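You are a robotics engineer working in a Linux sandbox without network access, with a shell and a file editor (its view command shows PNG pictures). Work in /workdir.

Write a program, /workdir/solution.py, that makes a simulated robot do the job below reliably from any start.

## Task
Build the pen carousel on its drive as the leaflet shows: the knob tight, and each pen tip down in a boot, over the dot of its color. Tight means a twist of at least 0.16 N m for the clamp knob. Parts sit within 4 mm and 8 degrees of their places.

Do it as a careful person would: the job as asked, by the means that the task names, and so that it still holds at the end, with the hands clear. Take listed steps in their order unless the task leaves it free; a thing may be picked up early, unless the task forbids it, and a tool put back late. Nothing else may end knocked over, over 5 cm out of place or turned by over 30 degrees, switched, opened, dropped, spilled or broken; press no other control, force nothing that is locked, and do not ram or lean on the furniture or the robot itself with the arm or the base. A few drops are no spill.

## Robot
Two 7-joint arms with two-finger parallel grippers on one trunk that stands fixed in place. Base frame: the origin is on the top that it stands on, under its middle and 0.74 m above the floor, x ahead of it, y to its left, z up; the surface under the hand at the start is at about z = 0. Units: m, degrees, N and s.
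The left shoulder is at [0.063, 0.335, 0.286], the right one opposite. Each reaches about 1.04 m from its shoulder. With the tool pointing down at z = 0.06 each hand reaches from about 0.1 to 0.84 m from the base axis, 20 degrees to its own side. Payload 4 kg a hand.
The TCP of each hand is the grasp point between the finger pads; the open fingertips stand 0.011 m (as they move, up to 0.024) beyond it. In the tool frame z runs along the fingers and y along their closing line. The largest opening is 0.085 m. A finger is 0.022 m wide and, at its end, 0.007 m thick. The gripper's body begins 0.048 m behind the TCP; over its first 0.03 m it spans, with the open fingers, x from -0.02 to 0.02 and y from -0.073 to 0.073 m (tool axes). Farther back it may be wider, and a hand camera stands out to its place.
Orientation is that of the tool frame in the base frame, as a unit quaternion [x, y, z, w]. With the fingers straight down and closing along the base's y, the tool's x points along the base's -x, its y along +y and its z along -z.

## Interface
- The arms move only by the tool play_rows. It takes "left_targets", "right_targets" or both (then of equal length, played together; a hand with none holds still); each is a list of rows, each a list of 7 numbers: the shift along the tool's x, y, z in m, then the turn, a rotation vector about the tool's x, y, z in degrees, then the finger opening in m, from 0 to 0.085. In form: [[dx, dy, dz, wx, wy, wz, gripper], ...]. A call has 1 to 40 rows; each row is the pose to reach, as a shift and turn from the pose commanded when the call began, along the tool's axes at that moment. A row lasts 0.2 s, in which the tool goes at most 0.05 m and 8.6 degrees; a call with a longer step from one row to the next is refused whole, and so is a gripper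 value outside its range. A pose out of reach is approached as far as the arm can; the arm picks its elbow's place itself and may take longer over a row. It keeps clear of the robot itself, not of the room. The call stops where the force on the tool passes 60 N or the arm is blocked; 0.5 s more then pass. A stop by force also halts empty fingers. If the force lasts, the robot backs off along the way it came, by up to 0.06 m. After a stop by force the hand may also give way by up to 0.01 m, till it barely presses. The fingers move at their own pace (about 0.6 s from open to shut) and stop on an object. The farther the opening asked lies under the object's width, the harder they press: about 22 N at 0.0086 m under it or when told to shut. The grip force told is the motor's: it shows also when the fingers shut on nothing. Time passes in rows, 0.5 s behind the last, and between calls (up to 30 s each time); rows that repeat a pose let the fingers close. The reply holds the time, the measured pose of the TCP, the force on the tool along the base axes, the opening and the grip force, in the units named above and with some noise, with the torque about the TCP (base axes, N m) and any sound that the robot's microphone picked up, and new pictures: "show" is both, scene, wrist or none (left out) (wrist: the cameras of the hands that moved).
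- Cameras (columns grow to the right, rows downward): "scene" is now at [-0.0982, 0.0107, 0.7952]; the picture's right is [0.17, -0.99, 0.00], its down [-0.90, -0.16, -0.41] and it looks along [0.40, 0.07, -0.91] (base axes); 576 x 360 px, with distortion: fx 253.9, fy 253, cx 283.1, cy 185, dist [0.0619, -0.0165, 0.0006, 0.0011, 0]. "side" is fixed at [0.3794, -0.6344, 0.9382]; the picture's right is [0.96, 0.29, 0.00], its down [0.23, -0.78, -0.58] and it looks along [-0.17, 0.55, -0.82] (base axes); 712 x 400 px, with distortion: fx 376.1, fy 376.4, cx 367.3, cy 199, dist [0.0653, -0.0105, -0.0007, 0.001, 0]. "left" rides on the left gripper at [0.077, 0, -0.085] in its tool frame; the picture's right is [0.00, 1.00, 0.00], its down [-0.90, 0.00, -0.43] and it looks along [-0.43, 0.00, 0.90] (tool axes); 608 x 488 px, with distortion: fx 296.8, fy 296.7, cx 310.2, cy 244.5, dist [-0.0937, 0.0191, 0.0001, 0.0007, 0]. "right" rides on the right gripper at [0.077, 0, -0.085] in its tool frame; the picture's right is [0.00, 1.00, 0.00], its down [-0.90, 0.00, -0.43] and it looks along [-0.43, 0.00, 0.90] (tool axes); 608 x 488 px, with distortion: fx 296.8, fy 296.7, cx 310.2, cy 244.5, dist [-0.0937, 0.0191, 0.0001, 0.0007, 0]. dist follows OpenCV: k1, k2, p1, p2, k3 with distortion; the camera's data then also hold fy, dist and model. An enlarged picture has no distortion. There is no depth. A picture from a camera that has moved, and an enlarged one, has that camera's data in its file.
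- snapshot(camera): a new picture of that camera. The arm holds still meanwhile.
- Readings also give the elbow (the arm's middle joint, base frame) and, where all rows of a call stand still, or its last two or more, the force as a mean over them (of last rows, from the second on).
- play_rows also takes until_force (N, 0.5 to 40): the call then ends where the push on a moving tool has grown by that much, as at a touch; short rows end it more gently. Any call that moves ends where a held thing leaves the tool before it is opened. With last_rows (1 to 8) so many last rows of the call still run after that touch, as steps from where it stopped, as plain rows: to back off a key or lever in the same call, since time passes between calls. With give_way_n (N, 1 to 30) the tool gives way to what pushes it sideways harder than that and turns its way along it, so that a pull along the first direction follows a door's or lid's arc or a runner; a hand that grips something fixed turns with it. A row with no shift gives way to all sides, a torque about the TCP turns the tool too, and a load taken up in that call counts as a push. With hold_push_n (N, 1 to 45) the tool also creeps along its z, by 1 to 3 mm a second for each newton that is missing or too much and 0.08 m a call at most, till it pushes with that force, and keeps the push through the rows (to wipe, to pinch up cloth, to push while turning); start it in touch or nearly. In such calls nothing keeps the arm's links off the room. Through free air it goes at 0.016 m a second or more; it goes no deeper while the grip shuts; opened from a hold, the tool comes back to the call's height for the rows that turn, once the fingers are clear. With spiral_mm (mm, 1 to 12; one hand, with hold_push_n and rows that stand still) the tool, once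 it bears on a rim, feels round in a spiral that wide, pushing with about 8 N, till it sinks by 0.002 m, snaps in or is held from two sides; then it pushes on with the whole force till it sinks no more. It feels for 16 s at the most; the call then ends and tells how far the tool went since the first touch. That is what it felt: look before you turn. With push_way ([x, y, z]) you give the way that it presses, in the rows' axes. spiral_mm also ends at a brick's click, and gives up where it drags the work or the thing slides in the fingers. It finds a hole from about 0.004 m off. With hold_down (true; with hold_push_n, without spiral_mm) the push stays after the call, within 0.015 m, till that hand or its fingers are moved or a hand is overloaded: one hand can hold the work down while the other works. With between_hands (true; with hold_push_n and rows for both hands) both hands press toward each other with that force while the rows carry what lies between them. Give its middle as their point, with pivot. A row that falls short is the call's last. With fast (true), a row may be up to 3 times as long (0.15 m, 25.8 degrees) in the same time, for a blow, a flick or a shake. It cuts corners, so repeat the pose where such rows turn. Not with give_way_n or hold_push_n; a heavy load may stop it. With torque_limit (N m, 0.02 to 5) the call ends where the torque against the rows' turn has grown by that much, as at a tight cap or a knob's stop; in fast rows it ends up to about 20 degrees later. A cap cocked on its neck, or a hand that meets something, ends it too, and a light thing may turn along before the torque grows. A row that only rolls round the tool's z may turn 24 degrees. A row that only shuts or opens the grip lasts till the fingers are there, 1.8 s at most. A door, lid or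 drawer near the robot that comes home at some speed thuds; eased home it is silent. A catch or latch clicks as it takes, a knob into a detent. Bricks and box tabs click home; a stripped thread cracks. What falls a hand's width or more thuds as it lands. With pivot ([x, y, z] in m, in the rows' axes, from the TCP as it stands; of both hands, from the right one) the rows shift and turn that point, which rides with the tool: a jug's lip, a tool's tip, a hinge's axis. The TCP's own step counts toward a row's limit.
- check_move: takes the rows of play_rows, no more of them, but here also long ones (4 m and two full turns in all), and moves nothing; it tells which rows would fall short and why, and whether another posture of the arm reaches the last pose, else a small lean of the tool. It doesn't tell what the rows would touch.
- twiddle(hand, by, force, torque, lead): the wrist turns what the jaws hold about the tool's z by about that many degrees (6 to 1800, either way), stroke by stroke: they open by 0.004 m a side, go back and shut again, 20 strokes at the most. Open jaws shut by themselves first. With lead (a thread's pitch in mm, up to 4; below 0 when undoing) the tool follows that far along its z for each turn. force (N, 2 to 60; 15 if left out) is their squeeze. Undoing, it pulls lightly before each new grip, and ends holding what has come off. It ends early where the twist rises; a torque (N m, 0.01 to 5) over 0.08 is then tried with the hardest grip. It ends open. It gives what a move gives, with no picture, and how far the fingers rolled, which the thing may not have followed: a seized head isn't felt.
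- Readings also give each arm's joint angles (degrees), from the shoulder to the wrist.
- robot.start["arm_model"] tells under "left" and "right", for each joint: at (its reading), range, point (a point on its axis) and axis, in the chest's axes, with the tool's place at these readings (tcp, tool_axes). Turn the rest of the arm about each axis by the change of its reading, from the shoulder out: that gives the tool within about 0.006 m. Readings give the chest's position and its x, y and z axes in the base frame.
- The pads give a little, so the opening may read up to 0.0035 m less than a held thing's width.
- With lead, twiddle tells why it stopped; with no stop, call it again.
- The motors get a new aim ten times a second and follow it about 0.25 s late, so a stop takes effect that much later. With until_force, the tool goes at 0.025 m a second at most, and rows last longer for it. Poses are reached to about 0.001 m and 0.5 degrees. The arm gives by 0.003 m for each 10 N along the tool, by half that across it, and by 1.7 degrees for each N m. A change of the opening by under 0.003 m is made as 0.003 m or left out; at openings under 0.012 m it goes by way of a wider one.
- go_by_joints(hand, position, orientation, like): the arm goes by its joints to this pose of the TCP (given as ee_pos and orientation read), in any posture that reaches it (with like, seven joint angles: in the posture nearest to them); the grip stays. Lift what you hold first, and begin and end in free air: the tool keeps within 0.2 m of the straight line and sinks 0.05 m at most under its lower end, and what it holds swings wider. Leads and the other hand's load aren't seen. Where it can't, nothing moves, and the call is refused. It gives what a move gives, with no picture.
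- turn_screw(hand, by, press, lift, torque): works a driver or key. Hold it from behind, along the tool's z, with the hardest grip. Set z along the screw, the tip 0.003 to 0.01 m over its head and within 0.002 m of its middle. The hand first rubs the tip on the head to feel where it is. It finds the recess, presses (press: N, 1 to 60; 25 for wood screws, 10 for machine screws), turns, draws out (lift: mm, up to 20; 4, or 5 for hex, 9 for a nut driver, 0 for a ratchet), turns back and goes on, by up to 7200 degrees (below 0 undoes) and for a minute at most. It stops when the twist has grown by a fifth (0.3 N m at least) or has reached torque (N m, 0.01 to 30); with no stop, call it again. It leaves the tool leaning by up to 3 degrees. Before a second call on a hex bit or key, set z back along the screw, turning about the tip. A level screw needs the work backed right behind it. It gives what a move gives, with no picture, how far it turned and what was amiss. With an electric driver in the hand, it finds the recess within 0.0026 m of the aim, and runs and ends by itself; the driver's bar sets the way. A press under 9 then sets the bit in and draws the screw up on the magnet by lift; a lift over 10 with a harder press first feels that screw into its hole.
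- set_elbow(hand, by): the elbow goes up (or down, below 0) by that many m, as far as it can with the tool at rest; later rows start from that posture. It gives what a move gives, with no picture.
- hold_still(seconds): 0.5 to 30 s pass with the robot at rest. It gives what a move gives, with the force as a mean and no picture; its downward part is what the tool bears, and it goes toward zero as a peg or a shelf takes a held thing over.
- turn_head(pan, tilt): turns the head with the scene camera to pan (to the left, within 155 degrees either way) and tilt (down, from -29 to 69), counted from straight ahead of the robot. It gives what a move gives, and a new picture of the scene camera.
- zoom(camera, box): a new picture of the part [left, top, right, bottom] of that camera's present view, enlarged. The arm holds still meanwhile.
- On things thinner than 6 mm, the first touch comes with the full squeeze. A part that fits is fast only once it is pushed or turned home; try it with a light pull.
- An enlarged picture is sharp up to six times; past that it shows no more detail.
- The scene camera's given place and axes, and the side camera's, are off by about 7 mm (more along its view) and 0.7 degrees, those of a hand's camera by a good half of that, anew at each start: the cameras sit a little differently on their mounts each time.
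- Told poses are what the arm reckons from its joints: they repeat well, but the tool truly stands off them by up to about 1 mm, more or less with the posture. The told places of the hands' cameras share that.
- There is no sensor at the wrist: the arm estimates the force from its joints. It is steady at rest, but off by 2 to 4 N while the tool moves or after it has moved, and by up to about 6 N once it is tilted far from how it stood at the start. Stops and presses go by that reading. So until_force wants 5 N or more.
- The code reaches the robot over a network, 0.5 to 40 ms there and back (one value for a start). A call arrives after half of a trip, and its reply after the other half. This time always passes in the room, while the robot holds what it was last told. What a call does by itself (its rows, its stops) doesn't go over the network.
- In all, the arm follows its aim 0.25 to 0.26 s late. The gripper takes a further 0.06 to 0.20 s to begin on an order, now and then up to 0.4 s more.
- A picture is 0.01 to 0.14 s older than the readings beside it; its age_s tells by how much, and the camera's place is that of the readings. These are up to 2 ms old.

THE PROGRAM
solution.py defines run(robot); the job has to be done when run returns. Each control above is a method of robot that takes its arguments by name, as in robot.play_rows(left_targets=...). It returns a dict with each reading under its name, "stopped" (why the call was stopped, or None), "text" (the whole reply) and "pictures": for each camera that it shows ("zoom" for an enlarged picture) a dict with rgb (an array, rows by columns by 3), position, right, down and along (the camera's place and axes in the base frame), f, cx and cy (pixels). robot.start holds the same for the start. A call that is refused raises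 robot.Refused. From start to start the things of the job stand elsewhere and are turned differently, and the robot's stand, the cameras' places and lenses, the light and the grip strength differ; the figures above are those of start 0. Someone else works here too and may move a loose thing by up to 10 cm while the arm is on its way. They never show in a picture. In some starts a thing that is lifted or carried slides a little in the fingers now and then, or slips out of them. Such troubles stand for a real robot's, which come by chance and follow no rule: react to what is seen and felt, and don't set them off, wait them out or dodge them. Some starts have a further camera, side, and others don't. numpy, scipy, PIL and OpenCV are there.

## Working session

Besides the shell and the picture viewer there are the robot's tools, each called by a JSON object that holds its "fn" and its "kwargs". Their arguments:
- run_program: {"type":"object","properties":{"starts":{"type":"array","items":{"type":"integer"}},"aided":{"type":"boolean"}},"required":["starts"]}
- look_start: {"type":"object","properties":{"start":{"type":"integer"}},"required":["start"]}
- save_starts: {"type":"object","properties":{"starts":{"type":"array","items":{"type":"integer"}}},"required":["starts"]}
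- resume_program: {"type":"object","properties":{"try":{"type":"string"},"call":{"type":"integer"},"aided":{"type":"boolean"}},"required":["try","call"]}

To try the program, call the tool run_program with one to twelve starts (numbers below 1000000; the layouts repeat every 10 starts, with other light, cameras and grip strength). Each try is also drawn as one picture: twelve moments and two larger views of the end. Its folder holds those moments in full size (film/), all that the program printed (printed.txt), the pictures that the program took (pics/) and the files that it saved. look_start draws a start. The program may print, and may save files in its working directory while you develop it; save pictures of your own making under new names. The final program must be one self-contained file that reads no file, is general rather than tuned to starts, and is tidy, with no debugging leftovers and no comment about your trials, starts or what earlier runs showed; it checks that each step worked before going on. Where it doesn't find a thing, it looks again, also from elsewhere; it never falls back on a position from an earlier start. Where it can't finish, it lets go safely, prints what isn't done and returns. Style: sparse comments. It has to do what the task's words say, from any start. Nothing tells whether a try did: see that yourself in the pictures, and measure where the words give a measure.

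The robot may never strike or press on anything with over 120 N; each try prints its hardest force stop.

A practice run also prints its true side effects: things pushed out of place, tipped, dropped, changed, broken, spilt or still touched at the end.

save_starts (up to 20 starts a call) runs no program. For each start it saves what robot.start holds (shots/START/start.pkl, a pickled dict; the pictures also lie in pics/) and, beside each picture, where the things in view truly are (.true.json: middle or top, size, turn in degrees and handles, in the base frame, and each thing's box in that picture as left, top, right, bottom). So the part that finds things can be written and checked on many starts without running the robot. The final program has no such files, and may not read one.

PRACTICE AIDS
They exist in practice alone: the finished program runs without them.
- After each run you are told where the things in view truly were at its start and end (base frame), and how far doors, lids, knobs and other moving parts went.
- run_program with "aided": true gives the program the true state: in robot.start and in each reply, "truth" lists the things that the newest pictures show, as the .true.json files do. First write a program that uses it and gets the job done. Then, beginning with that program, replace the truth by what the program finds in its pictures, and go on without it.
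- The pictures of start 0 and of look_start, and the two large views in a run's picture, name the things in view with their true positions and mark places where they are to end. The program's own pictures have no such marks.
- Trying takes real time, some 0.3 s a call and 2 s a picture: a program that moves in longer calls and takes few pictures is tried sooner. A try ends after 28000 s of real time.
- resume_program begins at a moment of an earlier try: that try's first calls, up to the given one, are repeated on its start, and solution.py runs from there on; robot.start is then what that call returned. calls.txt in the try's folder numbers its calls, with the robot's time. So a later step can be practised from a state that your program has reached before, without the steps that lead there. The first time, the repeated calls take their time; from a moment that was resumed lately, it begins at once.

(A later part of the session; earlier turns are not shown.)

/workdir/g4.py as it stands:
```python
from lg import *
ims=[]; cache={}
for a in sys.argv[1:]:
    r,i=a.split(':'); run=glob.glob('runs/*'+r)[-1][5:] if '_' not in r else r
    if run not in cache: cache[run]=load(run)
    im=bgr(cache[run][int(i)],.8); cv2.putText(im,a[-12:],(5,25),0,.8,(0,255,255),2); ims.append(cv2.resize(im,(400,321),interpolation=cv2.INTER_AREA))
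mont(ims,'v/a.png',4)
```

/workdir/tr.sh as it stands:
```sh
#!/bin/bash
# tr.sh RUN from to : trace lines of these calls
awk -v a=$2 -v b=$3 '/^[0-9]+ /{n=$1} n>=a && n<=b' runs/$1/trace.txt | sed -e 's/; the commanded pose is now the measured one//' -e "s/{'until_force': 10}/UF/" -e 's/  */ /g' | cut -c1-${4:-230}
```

{"fn": "run_program", "kwargs": {"starts": [30,31,32,33,34,35,37,38], "aided": true}}

```text
start 30: the program ran to its end; ended at 2447 s after 1019 calls; force stops 0; side effects: none; picture: runs/042_start30/film.png
truly, at the start (base frame, m): carousel wheel middle [0.402, 0.28, 0.012], turned -96.0 degrees; rubber boot middle [0.392, -0.106, 0.01], turned -179.0 degrees; rubber boot middle [0.278, 0.223, 0.01], turned 129.0 degrees; rubber boot middle [0.204, 0.172, 0.01], turned 59.0 degrees; rubber boot middle [0.088, 0.145, 0.01], turned 167.0 degrees; rubber boot middle [0.504, -0.044, 0.01], turned -12.0 degrees; rubber boot middle [0.363, 0.143, 0.01], turned -75.0 degrees; rubber boot middle [0.26, 0.283, 0.01], turned -19.0 degrees; rubber boot middle [0.205, 0.334, 0.01], turned 7.0 degrees; spacer sleeve middle [0.408, -0.165, 0.009], turned -179.0 degrees; pen guide middle [0.502, -0.292, 0.01], turned 74.0 degrees; black plotter pen middle [0.303, -0.112, 0.007], turned -82.0 degrees; red plotter pen middle [0.095, -0.148, 0.008], turned 164.0 degrees; green plotter pen middle [0.293, -0.089, 0.007], turned -123.0 degrees; blue plotter pen middle [0.215, 0.068, 0.008], turned 151.0 degrees; purple plotter pen middle [0.141, 0.033, 0.008], turned 95.0 degrees
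truly, at the end (base frame, m): carousel wheel middle [0.316, 0.025, 0.041], turned -180.0 degrees; rubber boot middle [0.316, 0.067, 0.043], turned -134.0 degrees; rubber boot middle [0.346, -0.004, 0.043], turned 66.0 degrees; rubber boot middle [0.345, 0.055, 0.043], turned 60.0 degrees; rubber boot middle [0.286, -0.005, 0.043], turned 153.0 degrees; rubber boot middle [0.286, 0.055, 0.043], turned 34.0 degrees; rubber boot middle [0.274, 0.025, 0.043], turned -180.0 degrees; rubber boot middle [0.358, 0.025, 0.043], turned -4.0 degrees; rubber boot middle [0.316, -0.017, 0.043], turned -82.0 degrees; spacer sleeve middle [0.316, 0.025, 0.062], turned -134.0 degrees; pen guide middle [0.316, 0.025, 0.08], turned 179.0 degrees; black plotter pen middle [0.274, 0.025, 0.07], turned 146.0 degrees; red plotter pen middle [0.286, -0.005, 0.07], turned 31.0 degrees; green plotter pen middle [0.316, -0.017, 0.07], turned -26.0 degrees; blue plotter pen middle [0.345, -0.005, 0.07], turned 167.0 degrees; purple plotter pen middle [0.358, 0.024, 0.07], turned -137.0 degrees
79 drop boot [0.34 0.1  0.14]
148 drop boot [0.31 0.07 0.15]
164 the fingers didn't get the boot
169 the boot isn't where it was
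234 drop boot [ 0.34 -0.04  0.15]
271 drop boot [0.43 0.21 0.1 ]
352 drop knob [0.32 0.02 0.15]
413 drop pen [0.36 0.08 0.17]
434 drop pen [0.31 0.11 0.14]
556 drop pen [ 0.41 -0.27  0.15]
577 drop pen [0.37 0.08 0.15]
693 drop pen [ 0.25 -0.02  0.14]
713 drop pen [ 0.42 -0.01  0.13]
772 drop pen [ 0.35 -0.14  0.16]
801 drop pen [ 0.37 -0.04  0.13]
826 drop pen [ 0.2  -0.02  0.17]
844 drop pen [0.25 0.03 0.15]
869 drop pen [0.22 0.02 0.13]
921 stopped in row 5 (right hand): slip
973 drop pen [0.27 0.02 0.18]
1015 Done: the carousel is built and the knob is tight.

start 31: the program ran to its end; ended at 3784 s after 1614 calls; force stops 0; side effects: none; picture: runs/042_start31/film.png
truly, at the start (base frame, m): carousel wheel middle [0.416, 0.243, 0.012], turned -17.0 degrees; rubber boot middle [0.169, 0.156, 0.01], turned -105.0 degrees; rubber boot middle [0.112, 0.211, 0.01], turned -127.0 degrees; rubber boot middle [0.383, 0.049, 0.01], turned 162.0 degrees; rubber boot middle [0.209, 0.309, 0.01], turned 144.0 degrees; rubber boot middle [0.281, -0.126, 0.01], turned 162.0 degrees; rubber boot middle [0.358, 0.393, 0.01], turned 50.0 degrees; rubber boot middle [0.244, 0.217, 0.01], turned 157.0 degrees; rubber boot middle [0.111, 0.066, 0.01], turned -14.0 degrees; spacer sleeve middle [0.411, 0.005, 0.009], turned -43.0 degrees; pen guide middle [0.238, -0.403, 0.01], turned 131.0 degrees; black plotter pen middle [0.155, -0.094, 0.008], turned 88.0 degrees; red plotter pen middle [0.319, -0.243, 0.008], turned -88.0 degrees; green plotter pen middle [0.012, -0.219, 0.008], turned 154.0 degrees; blue plotter pen middle [0.401, -0.041, 0.008], turned -98.0 degrees; purple plotter pen middle [0.289, -0.188, 0.008], turned -59.0 degrees
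truly, at the end (base frame, m): carousel wheel middle [0.266, 0.025, 0.041], turned -90.0 degrees; rubber boot middle [0.236, -0.004, 0.043], turned -87.0 degrees; rubber boot middle [0.266, -0.017, 0.043], turned -115.0 degrees; rubber boot middle [0.236, 0.055, 0.043], turned -168.0 degrees; rubber boot middle [0.295, 0.055, 0.043], turned 173.0 degrees; rubber boot middle [0.266, 0.067, 0.043], turned -123.0 degrees; rubber boot middle [0.308, 0.025, 0.043], turned -83.0 degrees; rubber boot middle [0.295, -0.004, 0.043], turned 143.0 degrees; rubber boot middle [0.224, 0.026, 0.043], turned -73.0 degrees; spacer sleeve middle [0.266, 0.024, 0.062], turned -43.0 degrees; pen guide middle [0.266, 0.025, 0.08], turned 179.0 degrees; black plotter pen middle [0.224, 0.026, 0.07], turned 120.0 degrees; red plotter pen middle [0.235, -0.004, 0.07], turned 13.0 degrees; green plotter pen middle [0.265, -0.017, 0.07], turned -164.0 degrees; blue plotter pen middle [0.295, -0.005, 0.07], turned -111.0 degrees; purple plotter pen middle [0.308, 0.024, 0.07], turned 113.0 degrees
49 drop wheel [0.27 0.03 0.16]
57 the fingers have no room at the wheel
168 the fingers didn't get the boot
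194 drop boot [ 0.42 -0.23  0.15]
208 the boot isn't where it was
227 drop boot [0.18 0.21 0.13]
405 drop pen [ 0.17 -0.45  0.14]
434 drop pen [ 0.06 -0.46  0.12]
500 drop pen [ 0.32 -0.    0.2 ]
561 drop pen [ 0.38 -0.08  0.14]
639 drop pen [0.16 0.17 0.19]
727 drop pen [0.27 0.06 0.22]
742 the fingers have no room at the black pen
871 the fingers didn't get the black pen
883 the fingers didn't get the black pen
894 the fingers didn't get the black pen
901 the fingers didn't get the black pen
907 the black pen isn't where it was
1026 the black pen isn't in sight
1142 the black pen isn't in sight
1252 the fingers didn't get the black pen
1256 the black pen isn't where it was
1363 the black pen isn't in sight
1493 the black pen isn't in sight
1588 Done: the carousel is built and the knob is tight.

start 32: the program ran to its end; ended at 1692 s after 702 calls; force stops 0; side effects: none; picture: runs/042_start32/film.png
truly, at the start (base frame, m): carousel wheel middle [0.418, 0.095, 0.012], turned 53.0 degrees; rubber boot middle [0.321, 0.219, 0.01], turned -48.0 degrees; rubber boot middle [0.466, -0.138, 0.01], turned -119.0 degrees; rubber boot middle [0.12, 0.231, 0.01], turned 18.0 degrees; rubber boot middle [0.131, 0.032, 0.01], turned -72.0 degrees; rubber boot middle [0.362, 0.27, 0.01], turned -86.0 degrees; rubber boot middle [0.185, -0.185, 0.01], turned 38.0 degrees; rubber boot middle [0.216, 0.107, 0.01], turned -110.0 degrees; rubber boot middle [0.21, 0.048, 0.01], turned -127.0 degrees; spacer sleeve middle [0.018, -0.201, 0.009], turned 18.0 degrees; pen guide middle [0.321, -0.263, 0.01], turned -179.0 degrees; black plotter pen middle [0.37, -0.159, 0.008], turned -32.0 degrees; red plotter pen middle [0.405, -0.083, 0.008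], turned -122.0 degrees; green plotter pen middle [0.176, -0.099, 0.008], turned -15.0 degrees; blue plotter pen middle [0.387, -0.358, 0.008], turned -118.0 degrees; purple plotter pen middle [0.342, -0.447, 0.008], turned 165.0 degrees
truly, at the end (base frame, m): carousel wheel middle [0.266, -0.075, 0.041], turned 0.0 degrees; rubber boot middle [0.296, -0.045, 0.043], turned 11.0 degrees; rubber boot middle [0.237, -0.105, 0.043], turned -119.0 degrees; rubber boot middle [0.296, -0.105, 0.043], turned -28.0 degrees; rubber boot middle [0.224, -0.075, 0.043], turned -27.0 degrees; rubber boot middle [0.308, -0.075, 0.043], turned -147.0 degrees; rubber boot middle [0.266, -0.117, 0.043], turned 82.0 degrees; rubber boot middle [0.266, -0.033, 0.043], turned -45.0 degrees; rubber boot middle [0.236, -0.045, 0.043], turned -97.0 degrees; spacer sleeve middle [0.266, -0.075, 0.062], turned 79.0 degrees; pen guide middle [0.266, -0.075, 0.08], turned -92.0 degrees; black plotter pen middle [0.224, -0.074, 0.07], turned 30.0 degrees; red plotter pen middle [0.235, -0.103, 0.07], turned 21.0 degrees; green plotter pen middle [0.264, -0.117, 0.07], turned -66.0 degrees; blue plotter pen middle [0.295, -0.106, 0.07], turned 93.0 degrees; purple plotter pen middle [0.308, -0.076, 0.07], turned -150.0 degrees
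49 drop wheel [ 0.28 -0.06  0.16]
179 drop boot [ 0.23 -0.15  0.13]
270 drop knob [ 0.42 -0.27  0.14]
330 the blue pen isn't where it was
354 drop pen [ 0.32 -0.42  0.12]
375 drop pen [ 0.38 -0.48  0.1 ]
413 drop pen [ 0.3  -0.12  0.16]
449 drop pen [0.42 0.01 0.14]
471 drop pen [0.4  0.02 0.09]
666 Done: the carousel is built and the knob is tight.

start 33: the program ran to its end; ended at 2455 s after 1161 calls; force stops 0; side effects: none; picture: runs/042_start33/film.png
truly, at the start (base frame, m): carousel wheel middle [0.405, 0.199, 0.012], turned 120.0 degrees; rubber boot middle [0.205, -0.071, 0.01], turned -69.0 degrees; rubber boot middle [0.301, 0.347, 0.01], turned 62.0 degrees; rubber boot middle [0.361, 0.085, 0.01], turned -155.0 degrees; rubber boot middle [0.199, 0.152, 0.01], turned 98.0 degrees; rubber boot middle [0.177, 0.023, 0.01], turned 50.0 degrees; rubber boot middle [0.522, -0.124, 0.01], turned 162.0 degrees; rubber boot middle [0.406, 0.086, 0.01], turned 79.0 degrees; rubber boot middle [0.175, -0.034, 0.01], turned 33.0 degrees; spacer sleeve middle [0.17, -0.339, 0.009], turned -120.0 degrees; pen guide middle [0.464, -0.334, 0.01], turned 136.0 degrees; black plotter pen middle [0.475, -0.042, 0.008], turned 96.0 degrees; red plotter pen middle [0.358, -0.173, 0.008], turned -1.0 degrees; green plotter pen middle [0.322, -0.387, 0.008], turned 129.0 degrees; blue plotter pen middle [0.134, -0.126, 0.008], turned 174.0 degrees; purple plotter pen middle [0.21, -0.416, 0.008], turned 90.0 degrees
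truly, at the end (base frame, m): carousel wheel middle [0.316, -0.025, 0.041], turned 90.0 degrees; rubber boot middle [0.286, -0.055, 0.043], turned 84.0 degrees; rubber boot middle [0.358, -0.025, 0.043], turned 40.0 degrees; rubber boot middle [0.346, -0.054, 0.043], turned -22.0 degrees; rubber boot middle [0.316, -0.066, 0.043], turned -131.0 degrees; rubber boot middle [0.316, 0.017, 0.043], turned 50.0 degrees; rubber boot middle [0.274, -0.025, 0.043], turned -138.0 degrees; rubber boot middle [0.286, 0.005, 0.043], turned 64.0 degrees; rubber boot middle [0.346, 0.005, 0.043], turned -13.0 degrees; spacer sleeve middle [0.315, -0.025, 0.062], turned -135.0 degrees; pen guide middle [0.316, -0.025, 0.08], turned -180.0 degrees; black plotter pen middle [0.475, -0.042, 0.008], turned 96.0 degrees; red plotter pen middle [0.358, -0.173, 0.008], turned -1.0 degrees; green plotter pen middle [0.322, -0.387, 0.008], turned 129.0 degrees; blue plotter pen middle [0.134, -0.126, 0.008], turned 174.0 degrees; purple plotter pen middle [0.21, -0.416, 0.008], turned 90.0 degrees
49 drop wheel [ 0.32 -0.02  0.16]
57 the fingers have no room at the wheel
90 drop boot [0.31 0.06 0.14]
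130 drop boot [0.31 0.01 0.16]
141 there is no good grip on the boot
160 stopped (right hand): slip
170 the fingers have no room at the boot
180 there is no good grip on the boot
180 the fingers have no room at the boot
255 drop boot [0.31 0.03 0.14]
296 drop boot [ 0.27 -0.03  0.13]
336 drop boot [ 0.36 -0.1   0.15]
402 drop boot [0.38 0.03 0.13]
442 drop boot [0.15 0.12 0.07]
469 drop boot [0.16 0.11 0.09]
557 drop guide [ 0.32 -0.02  0.17]
585 the guide isn't where it was
608 the guide isn't where it was
702 the guide isn't in sight
772 the guide isn't where it was
844 the guide isn't in sight
937 the guide isn't in sight
983 the guide isn't where it was
1005 the guide isn't where it was
1082 the guide isn't in sight
1158 the guide isn't in sight
1158 Not done (the guide isn't in sight). Left to do: fit the guide, fit the knob, fit the orange pen, fit the purple pen, fit the blue pen, fit the green pen, fit the yellow pen, fit the brown pen, fit the red pen, fit the black pen, tighten the knob.

start 34: the program ran to its end; ended at 1678 s after 696 calls; force stops 0; side effects: none; picture: runs/042_start34/film.png
truly, at the start (base frame, m): carousel wheel middle [0.352, 0.257, 0.012], turned 7.0 degrees; rubber boot middle [0.402, 0.028, 0.01], turned -6.0 degrees; rubber boot middle [0.142, 0.118, 0.01], turned -35.0 degrees; rubber boot middle [0.408, 0.118, 0.01], turned 2.0 degrees; rubber boot middle [0.183, -0.086, 0.01], turned -161.0 degrees; rubber boot middle [0.374, -0.215, 0.01], turned -140.0 degrees; rubber boot middle [0.338, 0.091, 0.01], turned 144.0 degrees; rubber boot middle [0.265, 0.092, 0.01], turned -130.0 degrees; rubber boot middle [0.339, 0.139, 0.01], turned 11.0 degrees; spacer sleeve middle [0.496, -0.04, 0.009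], turned 176.0 degrees; pen guide middle [0.374, -0.329, 0.01], turned 172.0 degrees; black plotter pen middle [0.487, -0.227, 0.008], turned -127.0 degrees; red plotter pen middle [0.209, -0.213, 0.008], turned 120.0 degrees; green plotter pen middle [0.154, -0.302, 0.008], turned 94.0 degrees; blue plotter pen middle [0.133, -0.015, 0.008], turned 148.0 degrees; purple plotter pen middle [0.33, -0.42, 0.008], turned 87.0 degrees
truly, at the end (base frame, m): carousel wheel middle [0.316, -0.075, 0.041], turned 0.0 degrees; rubber boot middle [0.274, -0.075, 0.043], turned -20.0 degrees; rubber boot middle [0.346, -0.104, 0.043], turned -71.0 degrees; rubber boot middle [0.345, -0.045, 0.043], turned 3.0 degrees; rubber boot middle [0.286, -0.045, 0.043], turned -154.0 degrees; rubber boot middle [0.316, -0.033, 0.043], turned -102.0 degrees; rubber boot middle [0.286, -0.105, 0.043], turned 102.0 degrees; rubber boot middle [0.316, -0.117, 0.043], turned -120.0 degrees; rubber boot middle [0.358, -0.075, 0.043], turned -34.0 degrees; spacer sleeve middle [0.316, -0.075, 0.062], turned -170.0 degrees; pen guide middle [0.316, -0.075, 0.08], turned -178.0 degrees; black plotter pen middle [0.274, -0.077, 0.07], turned -165.0 degrees; red plotter pen middle [0.288, -0.106, 0.07], turned 178.0 degrees; green plotter pen middle [0.318, -0.117, 0.07], turned -150.0 degrees; blue plotter pen middle [0.347, -0.103, 0.07], turned 173.0 degrees; purple plotter pen middle [0.358, -0.073, 0.07], turned 109.0 degrees
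45 stopped in row 4 (left hand): slip
107 stopped in row 4 (right hand): slip
191 drop boot [ 0.31 -0.1   0.16]
270 drop guide [ 0.36 -0.21  0.14]
288 drop guide [ 0.34 -0.13  0.16]
300 the fingers didn't get down to the guide
305 the fingers didn't get down to the guide
311 the guide isn't where it was
378 drop pen [ 0.26 -0.22  0.13]
414 stopped in row 5 (right hand): slip
459 drop pen [ 0.22 -0.24  0.14]
490 stopped (right hand): slip
523 drop pen [ 0.35 -0.06  0.18]
571 the red pen isn't where it was
595 drop pen [ 0.3  -0.11  0.16]
634 drop pen [ 0.45 -0.33  0.06]
688 Done: the carousel is built and the knob is tight.

start 35: the program ran to its end; ended at 2282 s after 1020 calls; force stops 0; side effects: none; picture: runs/042_start35/film.png
truly, at the start (base frame, m): carousel wheel middle [0.341, 0.339, 0.012], turned -149.0 degrees; rubber boot middle [0.452, 0.002, 0.01], turned 173.0 degrees; rubber boot middle [0.459, 0.09, 0.01], turned 163.0 degrees; rubber boot middle [0.168, 0.005, 0.01], turned -9.0 degrees; rubber boot middle [0.386, 0.098, 0.01], turned 28.0 degrees; rubber boot middle [0.292, 0.111, 0.01], turned 165.0 degrees; rubber boot middle [0.522, -0.039, 0.01], turned 159.0 degrees; rubber boot middle [0.435, -0.039, 0.01], turned 3.0 degrees; rubber boot middle [0.149, 0.223, 0.01], turned 70.0 degrees; spacer sleeve middle [0.199, -0.166, 0.009], turned 119.0 degrees; pen guide middle [0.403, -0.289, 0.01], turned -28.0 degrees; black plotter pen middle [0.391, -0.174, 0.008], turned 132.0 degrees; red plotter pen middle [0.209, -0.317, 0.008], turned 8.0 degrees; green plotter pen middle [0.122, -0.02, 0.008], turned -15.0 degrees; blue plotter pen middle [0.134, -0.231, 0.008], turned -35.0 degrees; purple plotter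 pen middle [0.43, -0.43, 0.008], turned -147.0 degrees
truly, at the end (base frame, m): carousel wheel middle [0.316, -0.025, 0.041], turned 90.0 degrees; rubber boot middle [0.346, -0.055, 0.043], turned -172.0 degrees; rubber boot middle [0.316, 0.017, 0.043], turned 162.0 degrees; rubber boot middle [0.286, 0.005, 0.043], turned 21.0 degrees; rubber boot middle [0.346, 0.005, 0.043], turned -2.0 degrees; rubber boot middle [0.358, -0.025, 0.043], turned 139.0 degrees; rubber boot middle [0.287, -0.053, 0.044], turned 119.0 degrees; rubber boot middle [0.317, -0.067, 0.043], turned 35.0 degrees; rubber boot middle [0.274, -0.025, 0.043], turned 13.0 degrees; spacer sleeve middle [0.316, -0.025, 0.062], turned 148.0 degrees; pen guide middle [0.316, -0.025, 0.08], turned 0.0 degrees; black plotter pen middle [0.391, -0.174, 0.008], turned 132.0 degrees; red plotter pen middle [0.209, -0.317, 0.008], turned 8.0 degrees; green plotter pen middle [0.317, -0.067, 0.07], turned 96.0 degrees; blue plotter pen middle [0.298, -0.297, 0.008], turned -110.0 degrees; purple plotter pen middle [0.358, -0.025, 0.07], turned -170.0 degrees
126 drop boot [ 0.27 -0.01  0.16]
280 drop pen [ 0.38 -0.08  0.15]
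307 drop pen [ 0.28 -0.13  0.15]
325 drop pen [ 0.22 -0.02  0.15]
345 the pen slipped out
379 drop pen [ 0.36 -0.08  0.18]
460 the purple pen isn't where it was
483 drop pen [ 0.37 -0.04  0.15]
496 the orange pen isn't where it was
513 stopped (right hand): slip
540 drop pen [0.35 0.02 0.15]
566 the blue pen isn't in sight
619 the blue pen isn't where it was
671 the blue pen isn't in sight
728 the blue pen isn't in sight
786 the blue pen isn't in sight
843 the blue pen isn't in sight
901 the blue pen isn't in sight
958 the blue pen isn't in sight
1017 the blue pen isn't in sight
1017 Not done (the blue pen isn't in sight). Left to do: fit the blue pen, fit the yellow pen, fit the brown pen, fit the red pen, fit the black pen.

start 37: the program ran to its end; ended at 751 s after 364 calls; force stops 0; side effects: none; picture: runs/042_start37/film.png
truly, at the start (base frame, m): carousel wheel middle [0.399, 0.086, 0.012], turned -165.0 degrees; rubber boot middle [0.253, 0.246, 0.01], turned 8.0 degrees; rubber boot middle [0.475, -0.06, 0.01], turned -89.0 degrees; rubber boot middle [0.235, 0.048, 0.01], turned 130.0 degrees; rubber boot middle [0.127, 0.039, 0.01], turned -14.0 degrees; rubber boot middle [0.415, -0.202, 0.01], turned 59.0 degrees; rubber boot middle [0.446, -0.022, 0.01], turned 20.0 degrees; rubber boot middle [0.305, 0.194, 0.01], turned -176.0 degrees; rubber boot middle [0.439, 0.222, 0.01], turned 179.0 degrees; spacer sleeve middle [0.345, -0.203, 0.009], turned 18.0 degrees; pen guide middle [0.348, -0.295, 0.01], turned 179.0 degrees; black plotter pen middle [0.379, -0.068, 0.008], turned 50.0 degrees; red plotter pen middle [0.135, -0.159, 0.008], turned 90.0 degrees; green plotter pen middle [0.124, -0.046, 0.008], turned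 124.0 degrees; blue plotter pen middle [0.018, -0.103, 0.008], turned -58.0 degrees; purple plotter pen middle [0.184, -0.422, 0.007], turned 90.0 degrees
truly, at the end (base frame, m): carousel wheel middle [0.266, -0.075, 0.041], turned 180.0 degrees; rubber boot middle [0.308, -0.075, 0.043], turned -8.0 degrees; rubber boot middle [0.266, -0.117, 0.043], turned -46.0 degrees; rubber boot middle [0.237, -0.045, 0.043], turned 174.0 degrees; rubber boot middle [0.224, -0.074, 0.043], turned -43.0 degrees; rubber boot middle [0.237, -0.104, 0.043], turned 117.0 degrees; rubber boot middle [0.296, -0.105, 0.043], turned 6.0 degrees; rubber boot middle [0.266, -0.033, 0.043], turned 125.0 degrees; rubber boot middle [0.296, -0.045, 0.043], turned 177.0 degrees; spacer sleeve middle [0.266, -0.075, 0.062], turned 34.0 degrees; pen guide middle [0.282, -0.195, 0.024], turned -95.0 degrees; black plotter pen middle [0.379, -0.068, 0.008], turned 50.0 degrees; red plotter pen middle [0.135, -0.159, 0.008], turned 90.0 degrees; green plotter pen middle [0.124, -0.046, 0.008], turned 124.0 degrees; blue plotter pen middle [0.018, -0.103, 0.008], turned -58.0 degrees; purple plotter pen middle [0.184, -0.422, 0.007], turned 90.0 degrees
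48 drop wheel [ 0.32 -0.01  0.16]
229 drop guide [ 0.29 -0.15  0.16]
243 the fingers didn't get down to the guide
252 the fingers didn't get down to the guide
259 the fingers didn't get down to the guide
267 the fingers didn't get down to the guide
272 the fingers didn't get down to the guide
277 the fingers didn't get down to the guide
283 the fingers didn't get down to the guide
288 the fingers didn't get down to the guide
295 the fingers didn't get down to the guide
301 the fingers didn't get down to the guide
306 the fingers didn't get down to the guide
311 the fingers didn't get down to the guide
316 the fingers didn't get down to the guide
322 the fingers didn't get down to the guide
327 the fingers didn't get down to the guide
332 the fingers didn't get down to the guide
342 the fingers didn't get down to the guide
347 the guide isn't where it was
362 the fingers didn't get down to the guide
362 Not done (the fingers didn't get down to the guide). Left to do: fit the guide, fit the knob, fit the orange pen, fit the purple pen, fit the blue pen, fit the green pen, fit the yellow pen, fit the brown pen, fit the red pen, fit the black pen, tighten the knob.

start 38: the program ran to its end; ended at 1751 s after 783 calls; force stops 0; side effects: none; picture: runs/042_start38/film.png
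truly, at the start (base frame, m): carousel wheel middle [0.392, 0.195, 0.012], turned 167.0 degrees; rubber boot middle [0.25, 0.142, 0.01], turned -14.0 degrees; rubber boot middle [0.287, 0.295, 0.01], turned -151.0 degrees; rubber boot middle [0.151, 0.227, 0.01], turned 110.0 degrees; rubber boot middle [0.092, 0.125, 0.01], turned -53.0 degrees; rubber boot middle [0.182, -0.047, 0.01], turned 15.0 degrees; rubber boot middle [0.547, 0.161, 0.01], turned 64.0 degrees; rubber boot middle [0.395, 0.049, 0.01], turned 84.0 degrees; rubber boot middle [0.297, 0.074, 0.01], turned 3.0 degrees; spacer sleeve middle [0.525, 0.068, 0.009], turned -142.0 degrees; pen guide middle [0.404, -0.296, 0.01], turned 5.0 degrees; black plotter pen middle [0.25, -0.436, 0.008], turned 79.0 degrees; red plotter pen middle [0.161, -0.111, 0.008], turned -8.0 degrees; green plotter pen middle [0.421, -0.437, 0.008], turned 157.0 degrees; blue plotter pen middle [0.514, -0.277, 0.008], turned -176.0 degrees; purple plotter pen middle [0.097, -0.215, 0.008], turned 92.0 degrees
truly, at the end (base frame, m): carousel wheel middle [0.316, -0.075, 0.041], turned 90.0 degrees; rubber boot middle [0.274, -0.075, 0.043], turned -12.0 degrees; rubber boot middle [0.287, -0.105, 0.043], turned 132.0 degrees; rubber boot middle [0.316, -0.117, 0.043], turned 66.0 degrees; rubber boot middle [0.286, -0.045, 0.043], turned -53.0 degrees; rubber boot middle [0.358, -0.075, 0.043], turned 0.0 degrees; rubber boot middle [0.346, -0.104, 0.043], turned -156.0 degrees; rubber boot middle [0.345, -0.045, 0.043], turned 60.0 degrees; rubber boot middle [0.315, -0.033, 0.043], turned 4.0 degrees; spacer sleeve middle [0.317, -0.075, 0.062], turned 174.0 degrees; pen guide middle [0.316, -0.075, 0.08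], turned 1.0 degrees; black plotter pen middle [0.274, -0.076, 0.07], turned 169.0 degrees; red plotter pen middle [0.287, -0.106, 0.07], turned 17.0 degrees; green plotter pen middle [0.317, -0.117, 0.07], turned -166.0 degrees; blue plotter pen middle [0.346, -0.104, 0.07], turned -150.0 degrees; purple plotter pen middle [0.358, -0.074, 0.07], turned -100.0 degrees
45 stopped in row 5 (left hand): slip
64 drop wheel [ 0.32 -0.06  0.16]
156 drop boot [ 0.34 -0.04  0.11]
233 the fingers didn't get the boot
254 the boot isn't where it was
301 drop boot [0.42 0.35 0.16]
445 drop pen [ 0.37 -0.08  0.16]
500 drop pen [ 0.37 -0.01  0.15]
550 drop pen [ 0.29 -0.02  0.16]
584 the yellow pen doesn't seem to sit right
615 drop pen [0.41 0.23 0.16]
701 drop pen [ 0.44 -0.25  0.1 ]
771 Done: the carousel is built and the knob is tight.
```

```bash
cd /workdir; f(){ grep -E "^##" runs/$1/trace.txt | sed -e 's/  */ /g' | cut -c1-135 | awk "/$2/{p=1} p" | grep -vE "carrier|colour 0.35|\] 0$|^## hunt" | head -$3; echo; }; f 042_start33 "drop guide" 16; f 042_start37 "drop guide" 13; f 042_start35 "drop pen .0.35 0.02" 16; ./tr.sh 042_start37 236 243 170 | grep -v zoom;  grep -E "^(56[0-9]|23[0-9]) zoom" runs/042_start33/trace.txt runs/042_start37/trace.txt | cut -c11-
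```

```text
## TROUBLE drop guide [ 0.32 -0.02 0.17]
## locate guide [ 0.3166 -0.0756 0.0448] [-0.01 0.72 -0.7 ] support 0.28 colour 0.39 open 0.38
## track guide [ 2.2787 4.1142 -0. ] 0.14 0.16 
## TROUBLE the guide isn't where it was
## track guide [-5.5726 -0.0857 0. ] 0.10 0.1 
## TROUBLE the guide isn't where it was
## locate guide [0.5986 0.1819 0.0458] [ 0.34 -0.92 -0.17] support 0.31 colour 0.53 open 0.06
## locate guide [ 0.0659 -0.7265 0.0326] [-0.61 0.2 -0.77] support 0.11 colour 0.96 open 0.12
## locate guide [ 0.0141 -0.7161 0.0361] [ 0.11 0.78 -0.62] support 0.12 colour 1.00 open 0.59
## locate guide [ 0.4171 -0.1579 0.0991] [ 0.86 -0.16 -0.48] support 0.87 colour 0.34 open 0.97
## locate guide [ 0.3618 -0.2986 0.1239] [ 0.73 -0.59 -0.35] support 0.25 colour 0.42 open 0.66
## TROUBLE the guide isn't in sight
## locate guide [ 0.3489 -0.0261 0.066 ] [-0.72 0. -0.69] support 0.34 colour 0.42 open -0.64
## locate guide [-0.0029 -0.7252 0.0305] [-0.23 -0.02 0.97] support 0.14 colour 0.94 open -1.61
## locate guide [0.6014 0.2014 0.0184] [ 0.33 -0.38 -0.86] support 0.19 colour 0.54 open 1.05
## locate guide [ 0.4025 -0.1452 0.0985] [-0.87 0.19 0.45] support 0.76 colour 0.34 open -0.87

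## TROUBLE drop guide [ 0.29 -0.15 0.16]
## locate guide [ 0.2908 -0.1926 0.0105] [ 0. 0.28 -0.96] support 0.77 colour 0.88 open -0.07
## track guide [-0.0466 0.0718 0. ] 0.68 0.68 
## take guide None right cost 6.1 [ 0.2908 -0.1925 0.0105] 0.028 0.04 -30
## TROUBLE the fingers didn't get down to the guide
## track guide [-0.0022 -0.3011 0. ] 0.56 0.56 
## take guide None left cost 6.3 [ 0.2908 -0.1928 0.0105] 0.028 0.04 -30
## TROUBLE the fingers didn't get down to the guide
## track guide [-0.0627 -0.3598 0. ] 0.57 0.57 
## take guide None left cost 6.6 [ 0.2907 -0.1932 0.0105] 0.028 0.035 -34
## TROUBLE the fingers didn't get down to the guide
## track guide [-3.3152 1.0025 -0. ] 0.69 0.69 
## take guide None right cost 6.9 [ 0.2874 -0.1922 0.0105] 0.028 0.035 -32

## TROUBLE drop pen [0.35 0.02 0.15]
## locate pen [0.3474 0.0048 0.077 ] [-0.03 0.01 1. ] support 0.80 colour 0.57 open -1.16
## track pen [0.3995 0.0426 0. ] 0.68 0.69 flipped 
## colour [3, 5, 2, 4, 1] [0.09 0.09 0.14 0.17 0.72]
## track pen [-0.1606 -0.12 0. ] 0.78 0.78 
## colour [3, 5, 2, 4, 1] [0.09 0.09 0.14 0.17 0.72]
## take pen 1 left cost 0.4 [0.3476 0.0047 0.077 ] 0.012 0.024 0
## load pen [ 0.6043 -0.5331 0.3861] 0.64 [ 0.023 0.0001 -0.036 ] True
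## seat Seat(kind='pen', dot=1) fall 3.2 cost 0.2 [ 0.0642 -0.1349 0.1779]
## confirm pen [ 0.339 0.0825 -0.0619] 0.85
## TROUBLE the blue pen isn't in sight
## sticking [ 0.2853 -0.1814] 90 1 0.57;
## sticking [ 0.2455 -0.1994] 91 1 0.67;
## track pen [ 6.8473 -0.7671 0. ] 0.15 0.3 
## TROUBLE the blue pen isn't where it was
## sticking [ 0.2673 -0.184 ] 45 0 0.38;

236 go_b r 428+3.9 [ 0.26 -0.1729 0.1645] q [ 52 6 -5 133 22 44 67] F [1.2, 1.7, -0.2] w 0.0196 0.0 
## hunt guide None [ 0.2916 -0.2002 0.01 ] 3
## locate guide [ 0.2908 -0.1926 0.0105] [ 0. 0.28 -0.96] support 0.77 colour 0.88 open -0.07
238 go_b r 436+7.9 [ 0.2968 -0.2282 0.1457] q [ 7 9 2 135 -24 39 114] F [-0.9, -0.2, -0.5] w 0.0196 0.1 
240 go_b r 442+5.3 [ 0.3246 -0.1479 0.1044] q [ 41 40 0 100 7 71 22] F [0.5, -0.5, -0.4] w 0.0196 0.0 
## track guide [-0.0466 0.0718 0. ] 0.68 0.68 
## take guide None right cost 6.1 [ 0.2908 -0.1925 0.0105] 0.028 0.04 -30
242 play r 444+2.9 [ 0.2985 -0.183 0.0664] q [ 40 41 0 109 8 60 22] F [0.4, 0.1, 1.4] w 0.0395 0.2 (2, [-17.3, -4.4, 54.9, 40.0]) 
243 play r 446+1.9 [ 0.299 -0.1827 0.0464] q [ 39 43 0 110 8 58 22] F [1.8, 0.2, 0.7] w 0.0395 0.1 (8, [17.4, 4.3, 30.1, 40.0]) UF stopped in row 7 (right hand): the forc
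## TROUBLE the fingers didn't get down to the guide
tart33/trace.txt:231 zoom r [243, 175, 372, 278] # 71
tart33/trace.txt:233 zoom r [218, 153, 402, 300] # 72
tart33/trace.txt:239 zoom r [205, 220, 413, 387] # 73
tart33/trace.txt:561 zoom r [197, 114, 423, 295] # 150
tart33/trace.txt:563 zoom r [197, 115, 423, 296] # 151
tart33/trace.txt:565 zoom r [196, 113, 422, 295] # 152
tart33/trace.txt:567 zoom r [124, 0, 484, 290] # 153
tart33/trace.txt:569 zoom r [124, 0, 484, 290] # 154
tart37/trace.txt:231 zoom r [124, 0, 484, 290] # 68
tart37/trace.txt:233 zoom r [205, 108, 424, 284] # 69
tart37/trace.txt:235 zoom r [205, 109, 424, 285] # 70
tart37/trace.txt:237 zoom r [203, 109, 423, 285] # 71
tart37/trace.txt:239 zoom r [204, 115, 425, 292] # 72
```

```bash
cd /workdir && grep -E "^##" runs/042_start35/trace.txt | sed -e 's/  */ /g' | cut -c1-120 | awk "/drop pen .0.38 -0.08/{p=1} /isn't in sight/{p=0} p" | grep -E "take|TROUBLE|seat|locate|stick" | grep -v "colour 0.35" | cut -c4-100 | head -50; tail -30 runs/042_start35/trace.txt | grep zoom | tail -3; python3 g4.py 042_start33:150 042_start33:152 042_start37:69 042_start37:70 042_start37:71 042_start37:72
```

```text
1012 zoom l [201, 114, 419, 289] # 387
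1014 zoom l [202, 115, 419, 290] # 388
1017 zoom l [201, 114, 419, 289] # 389
```

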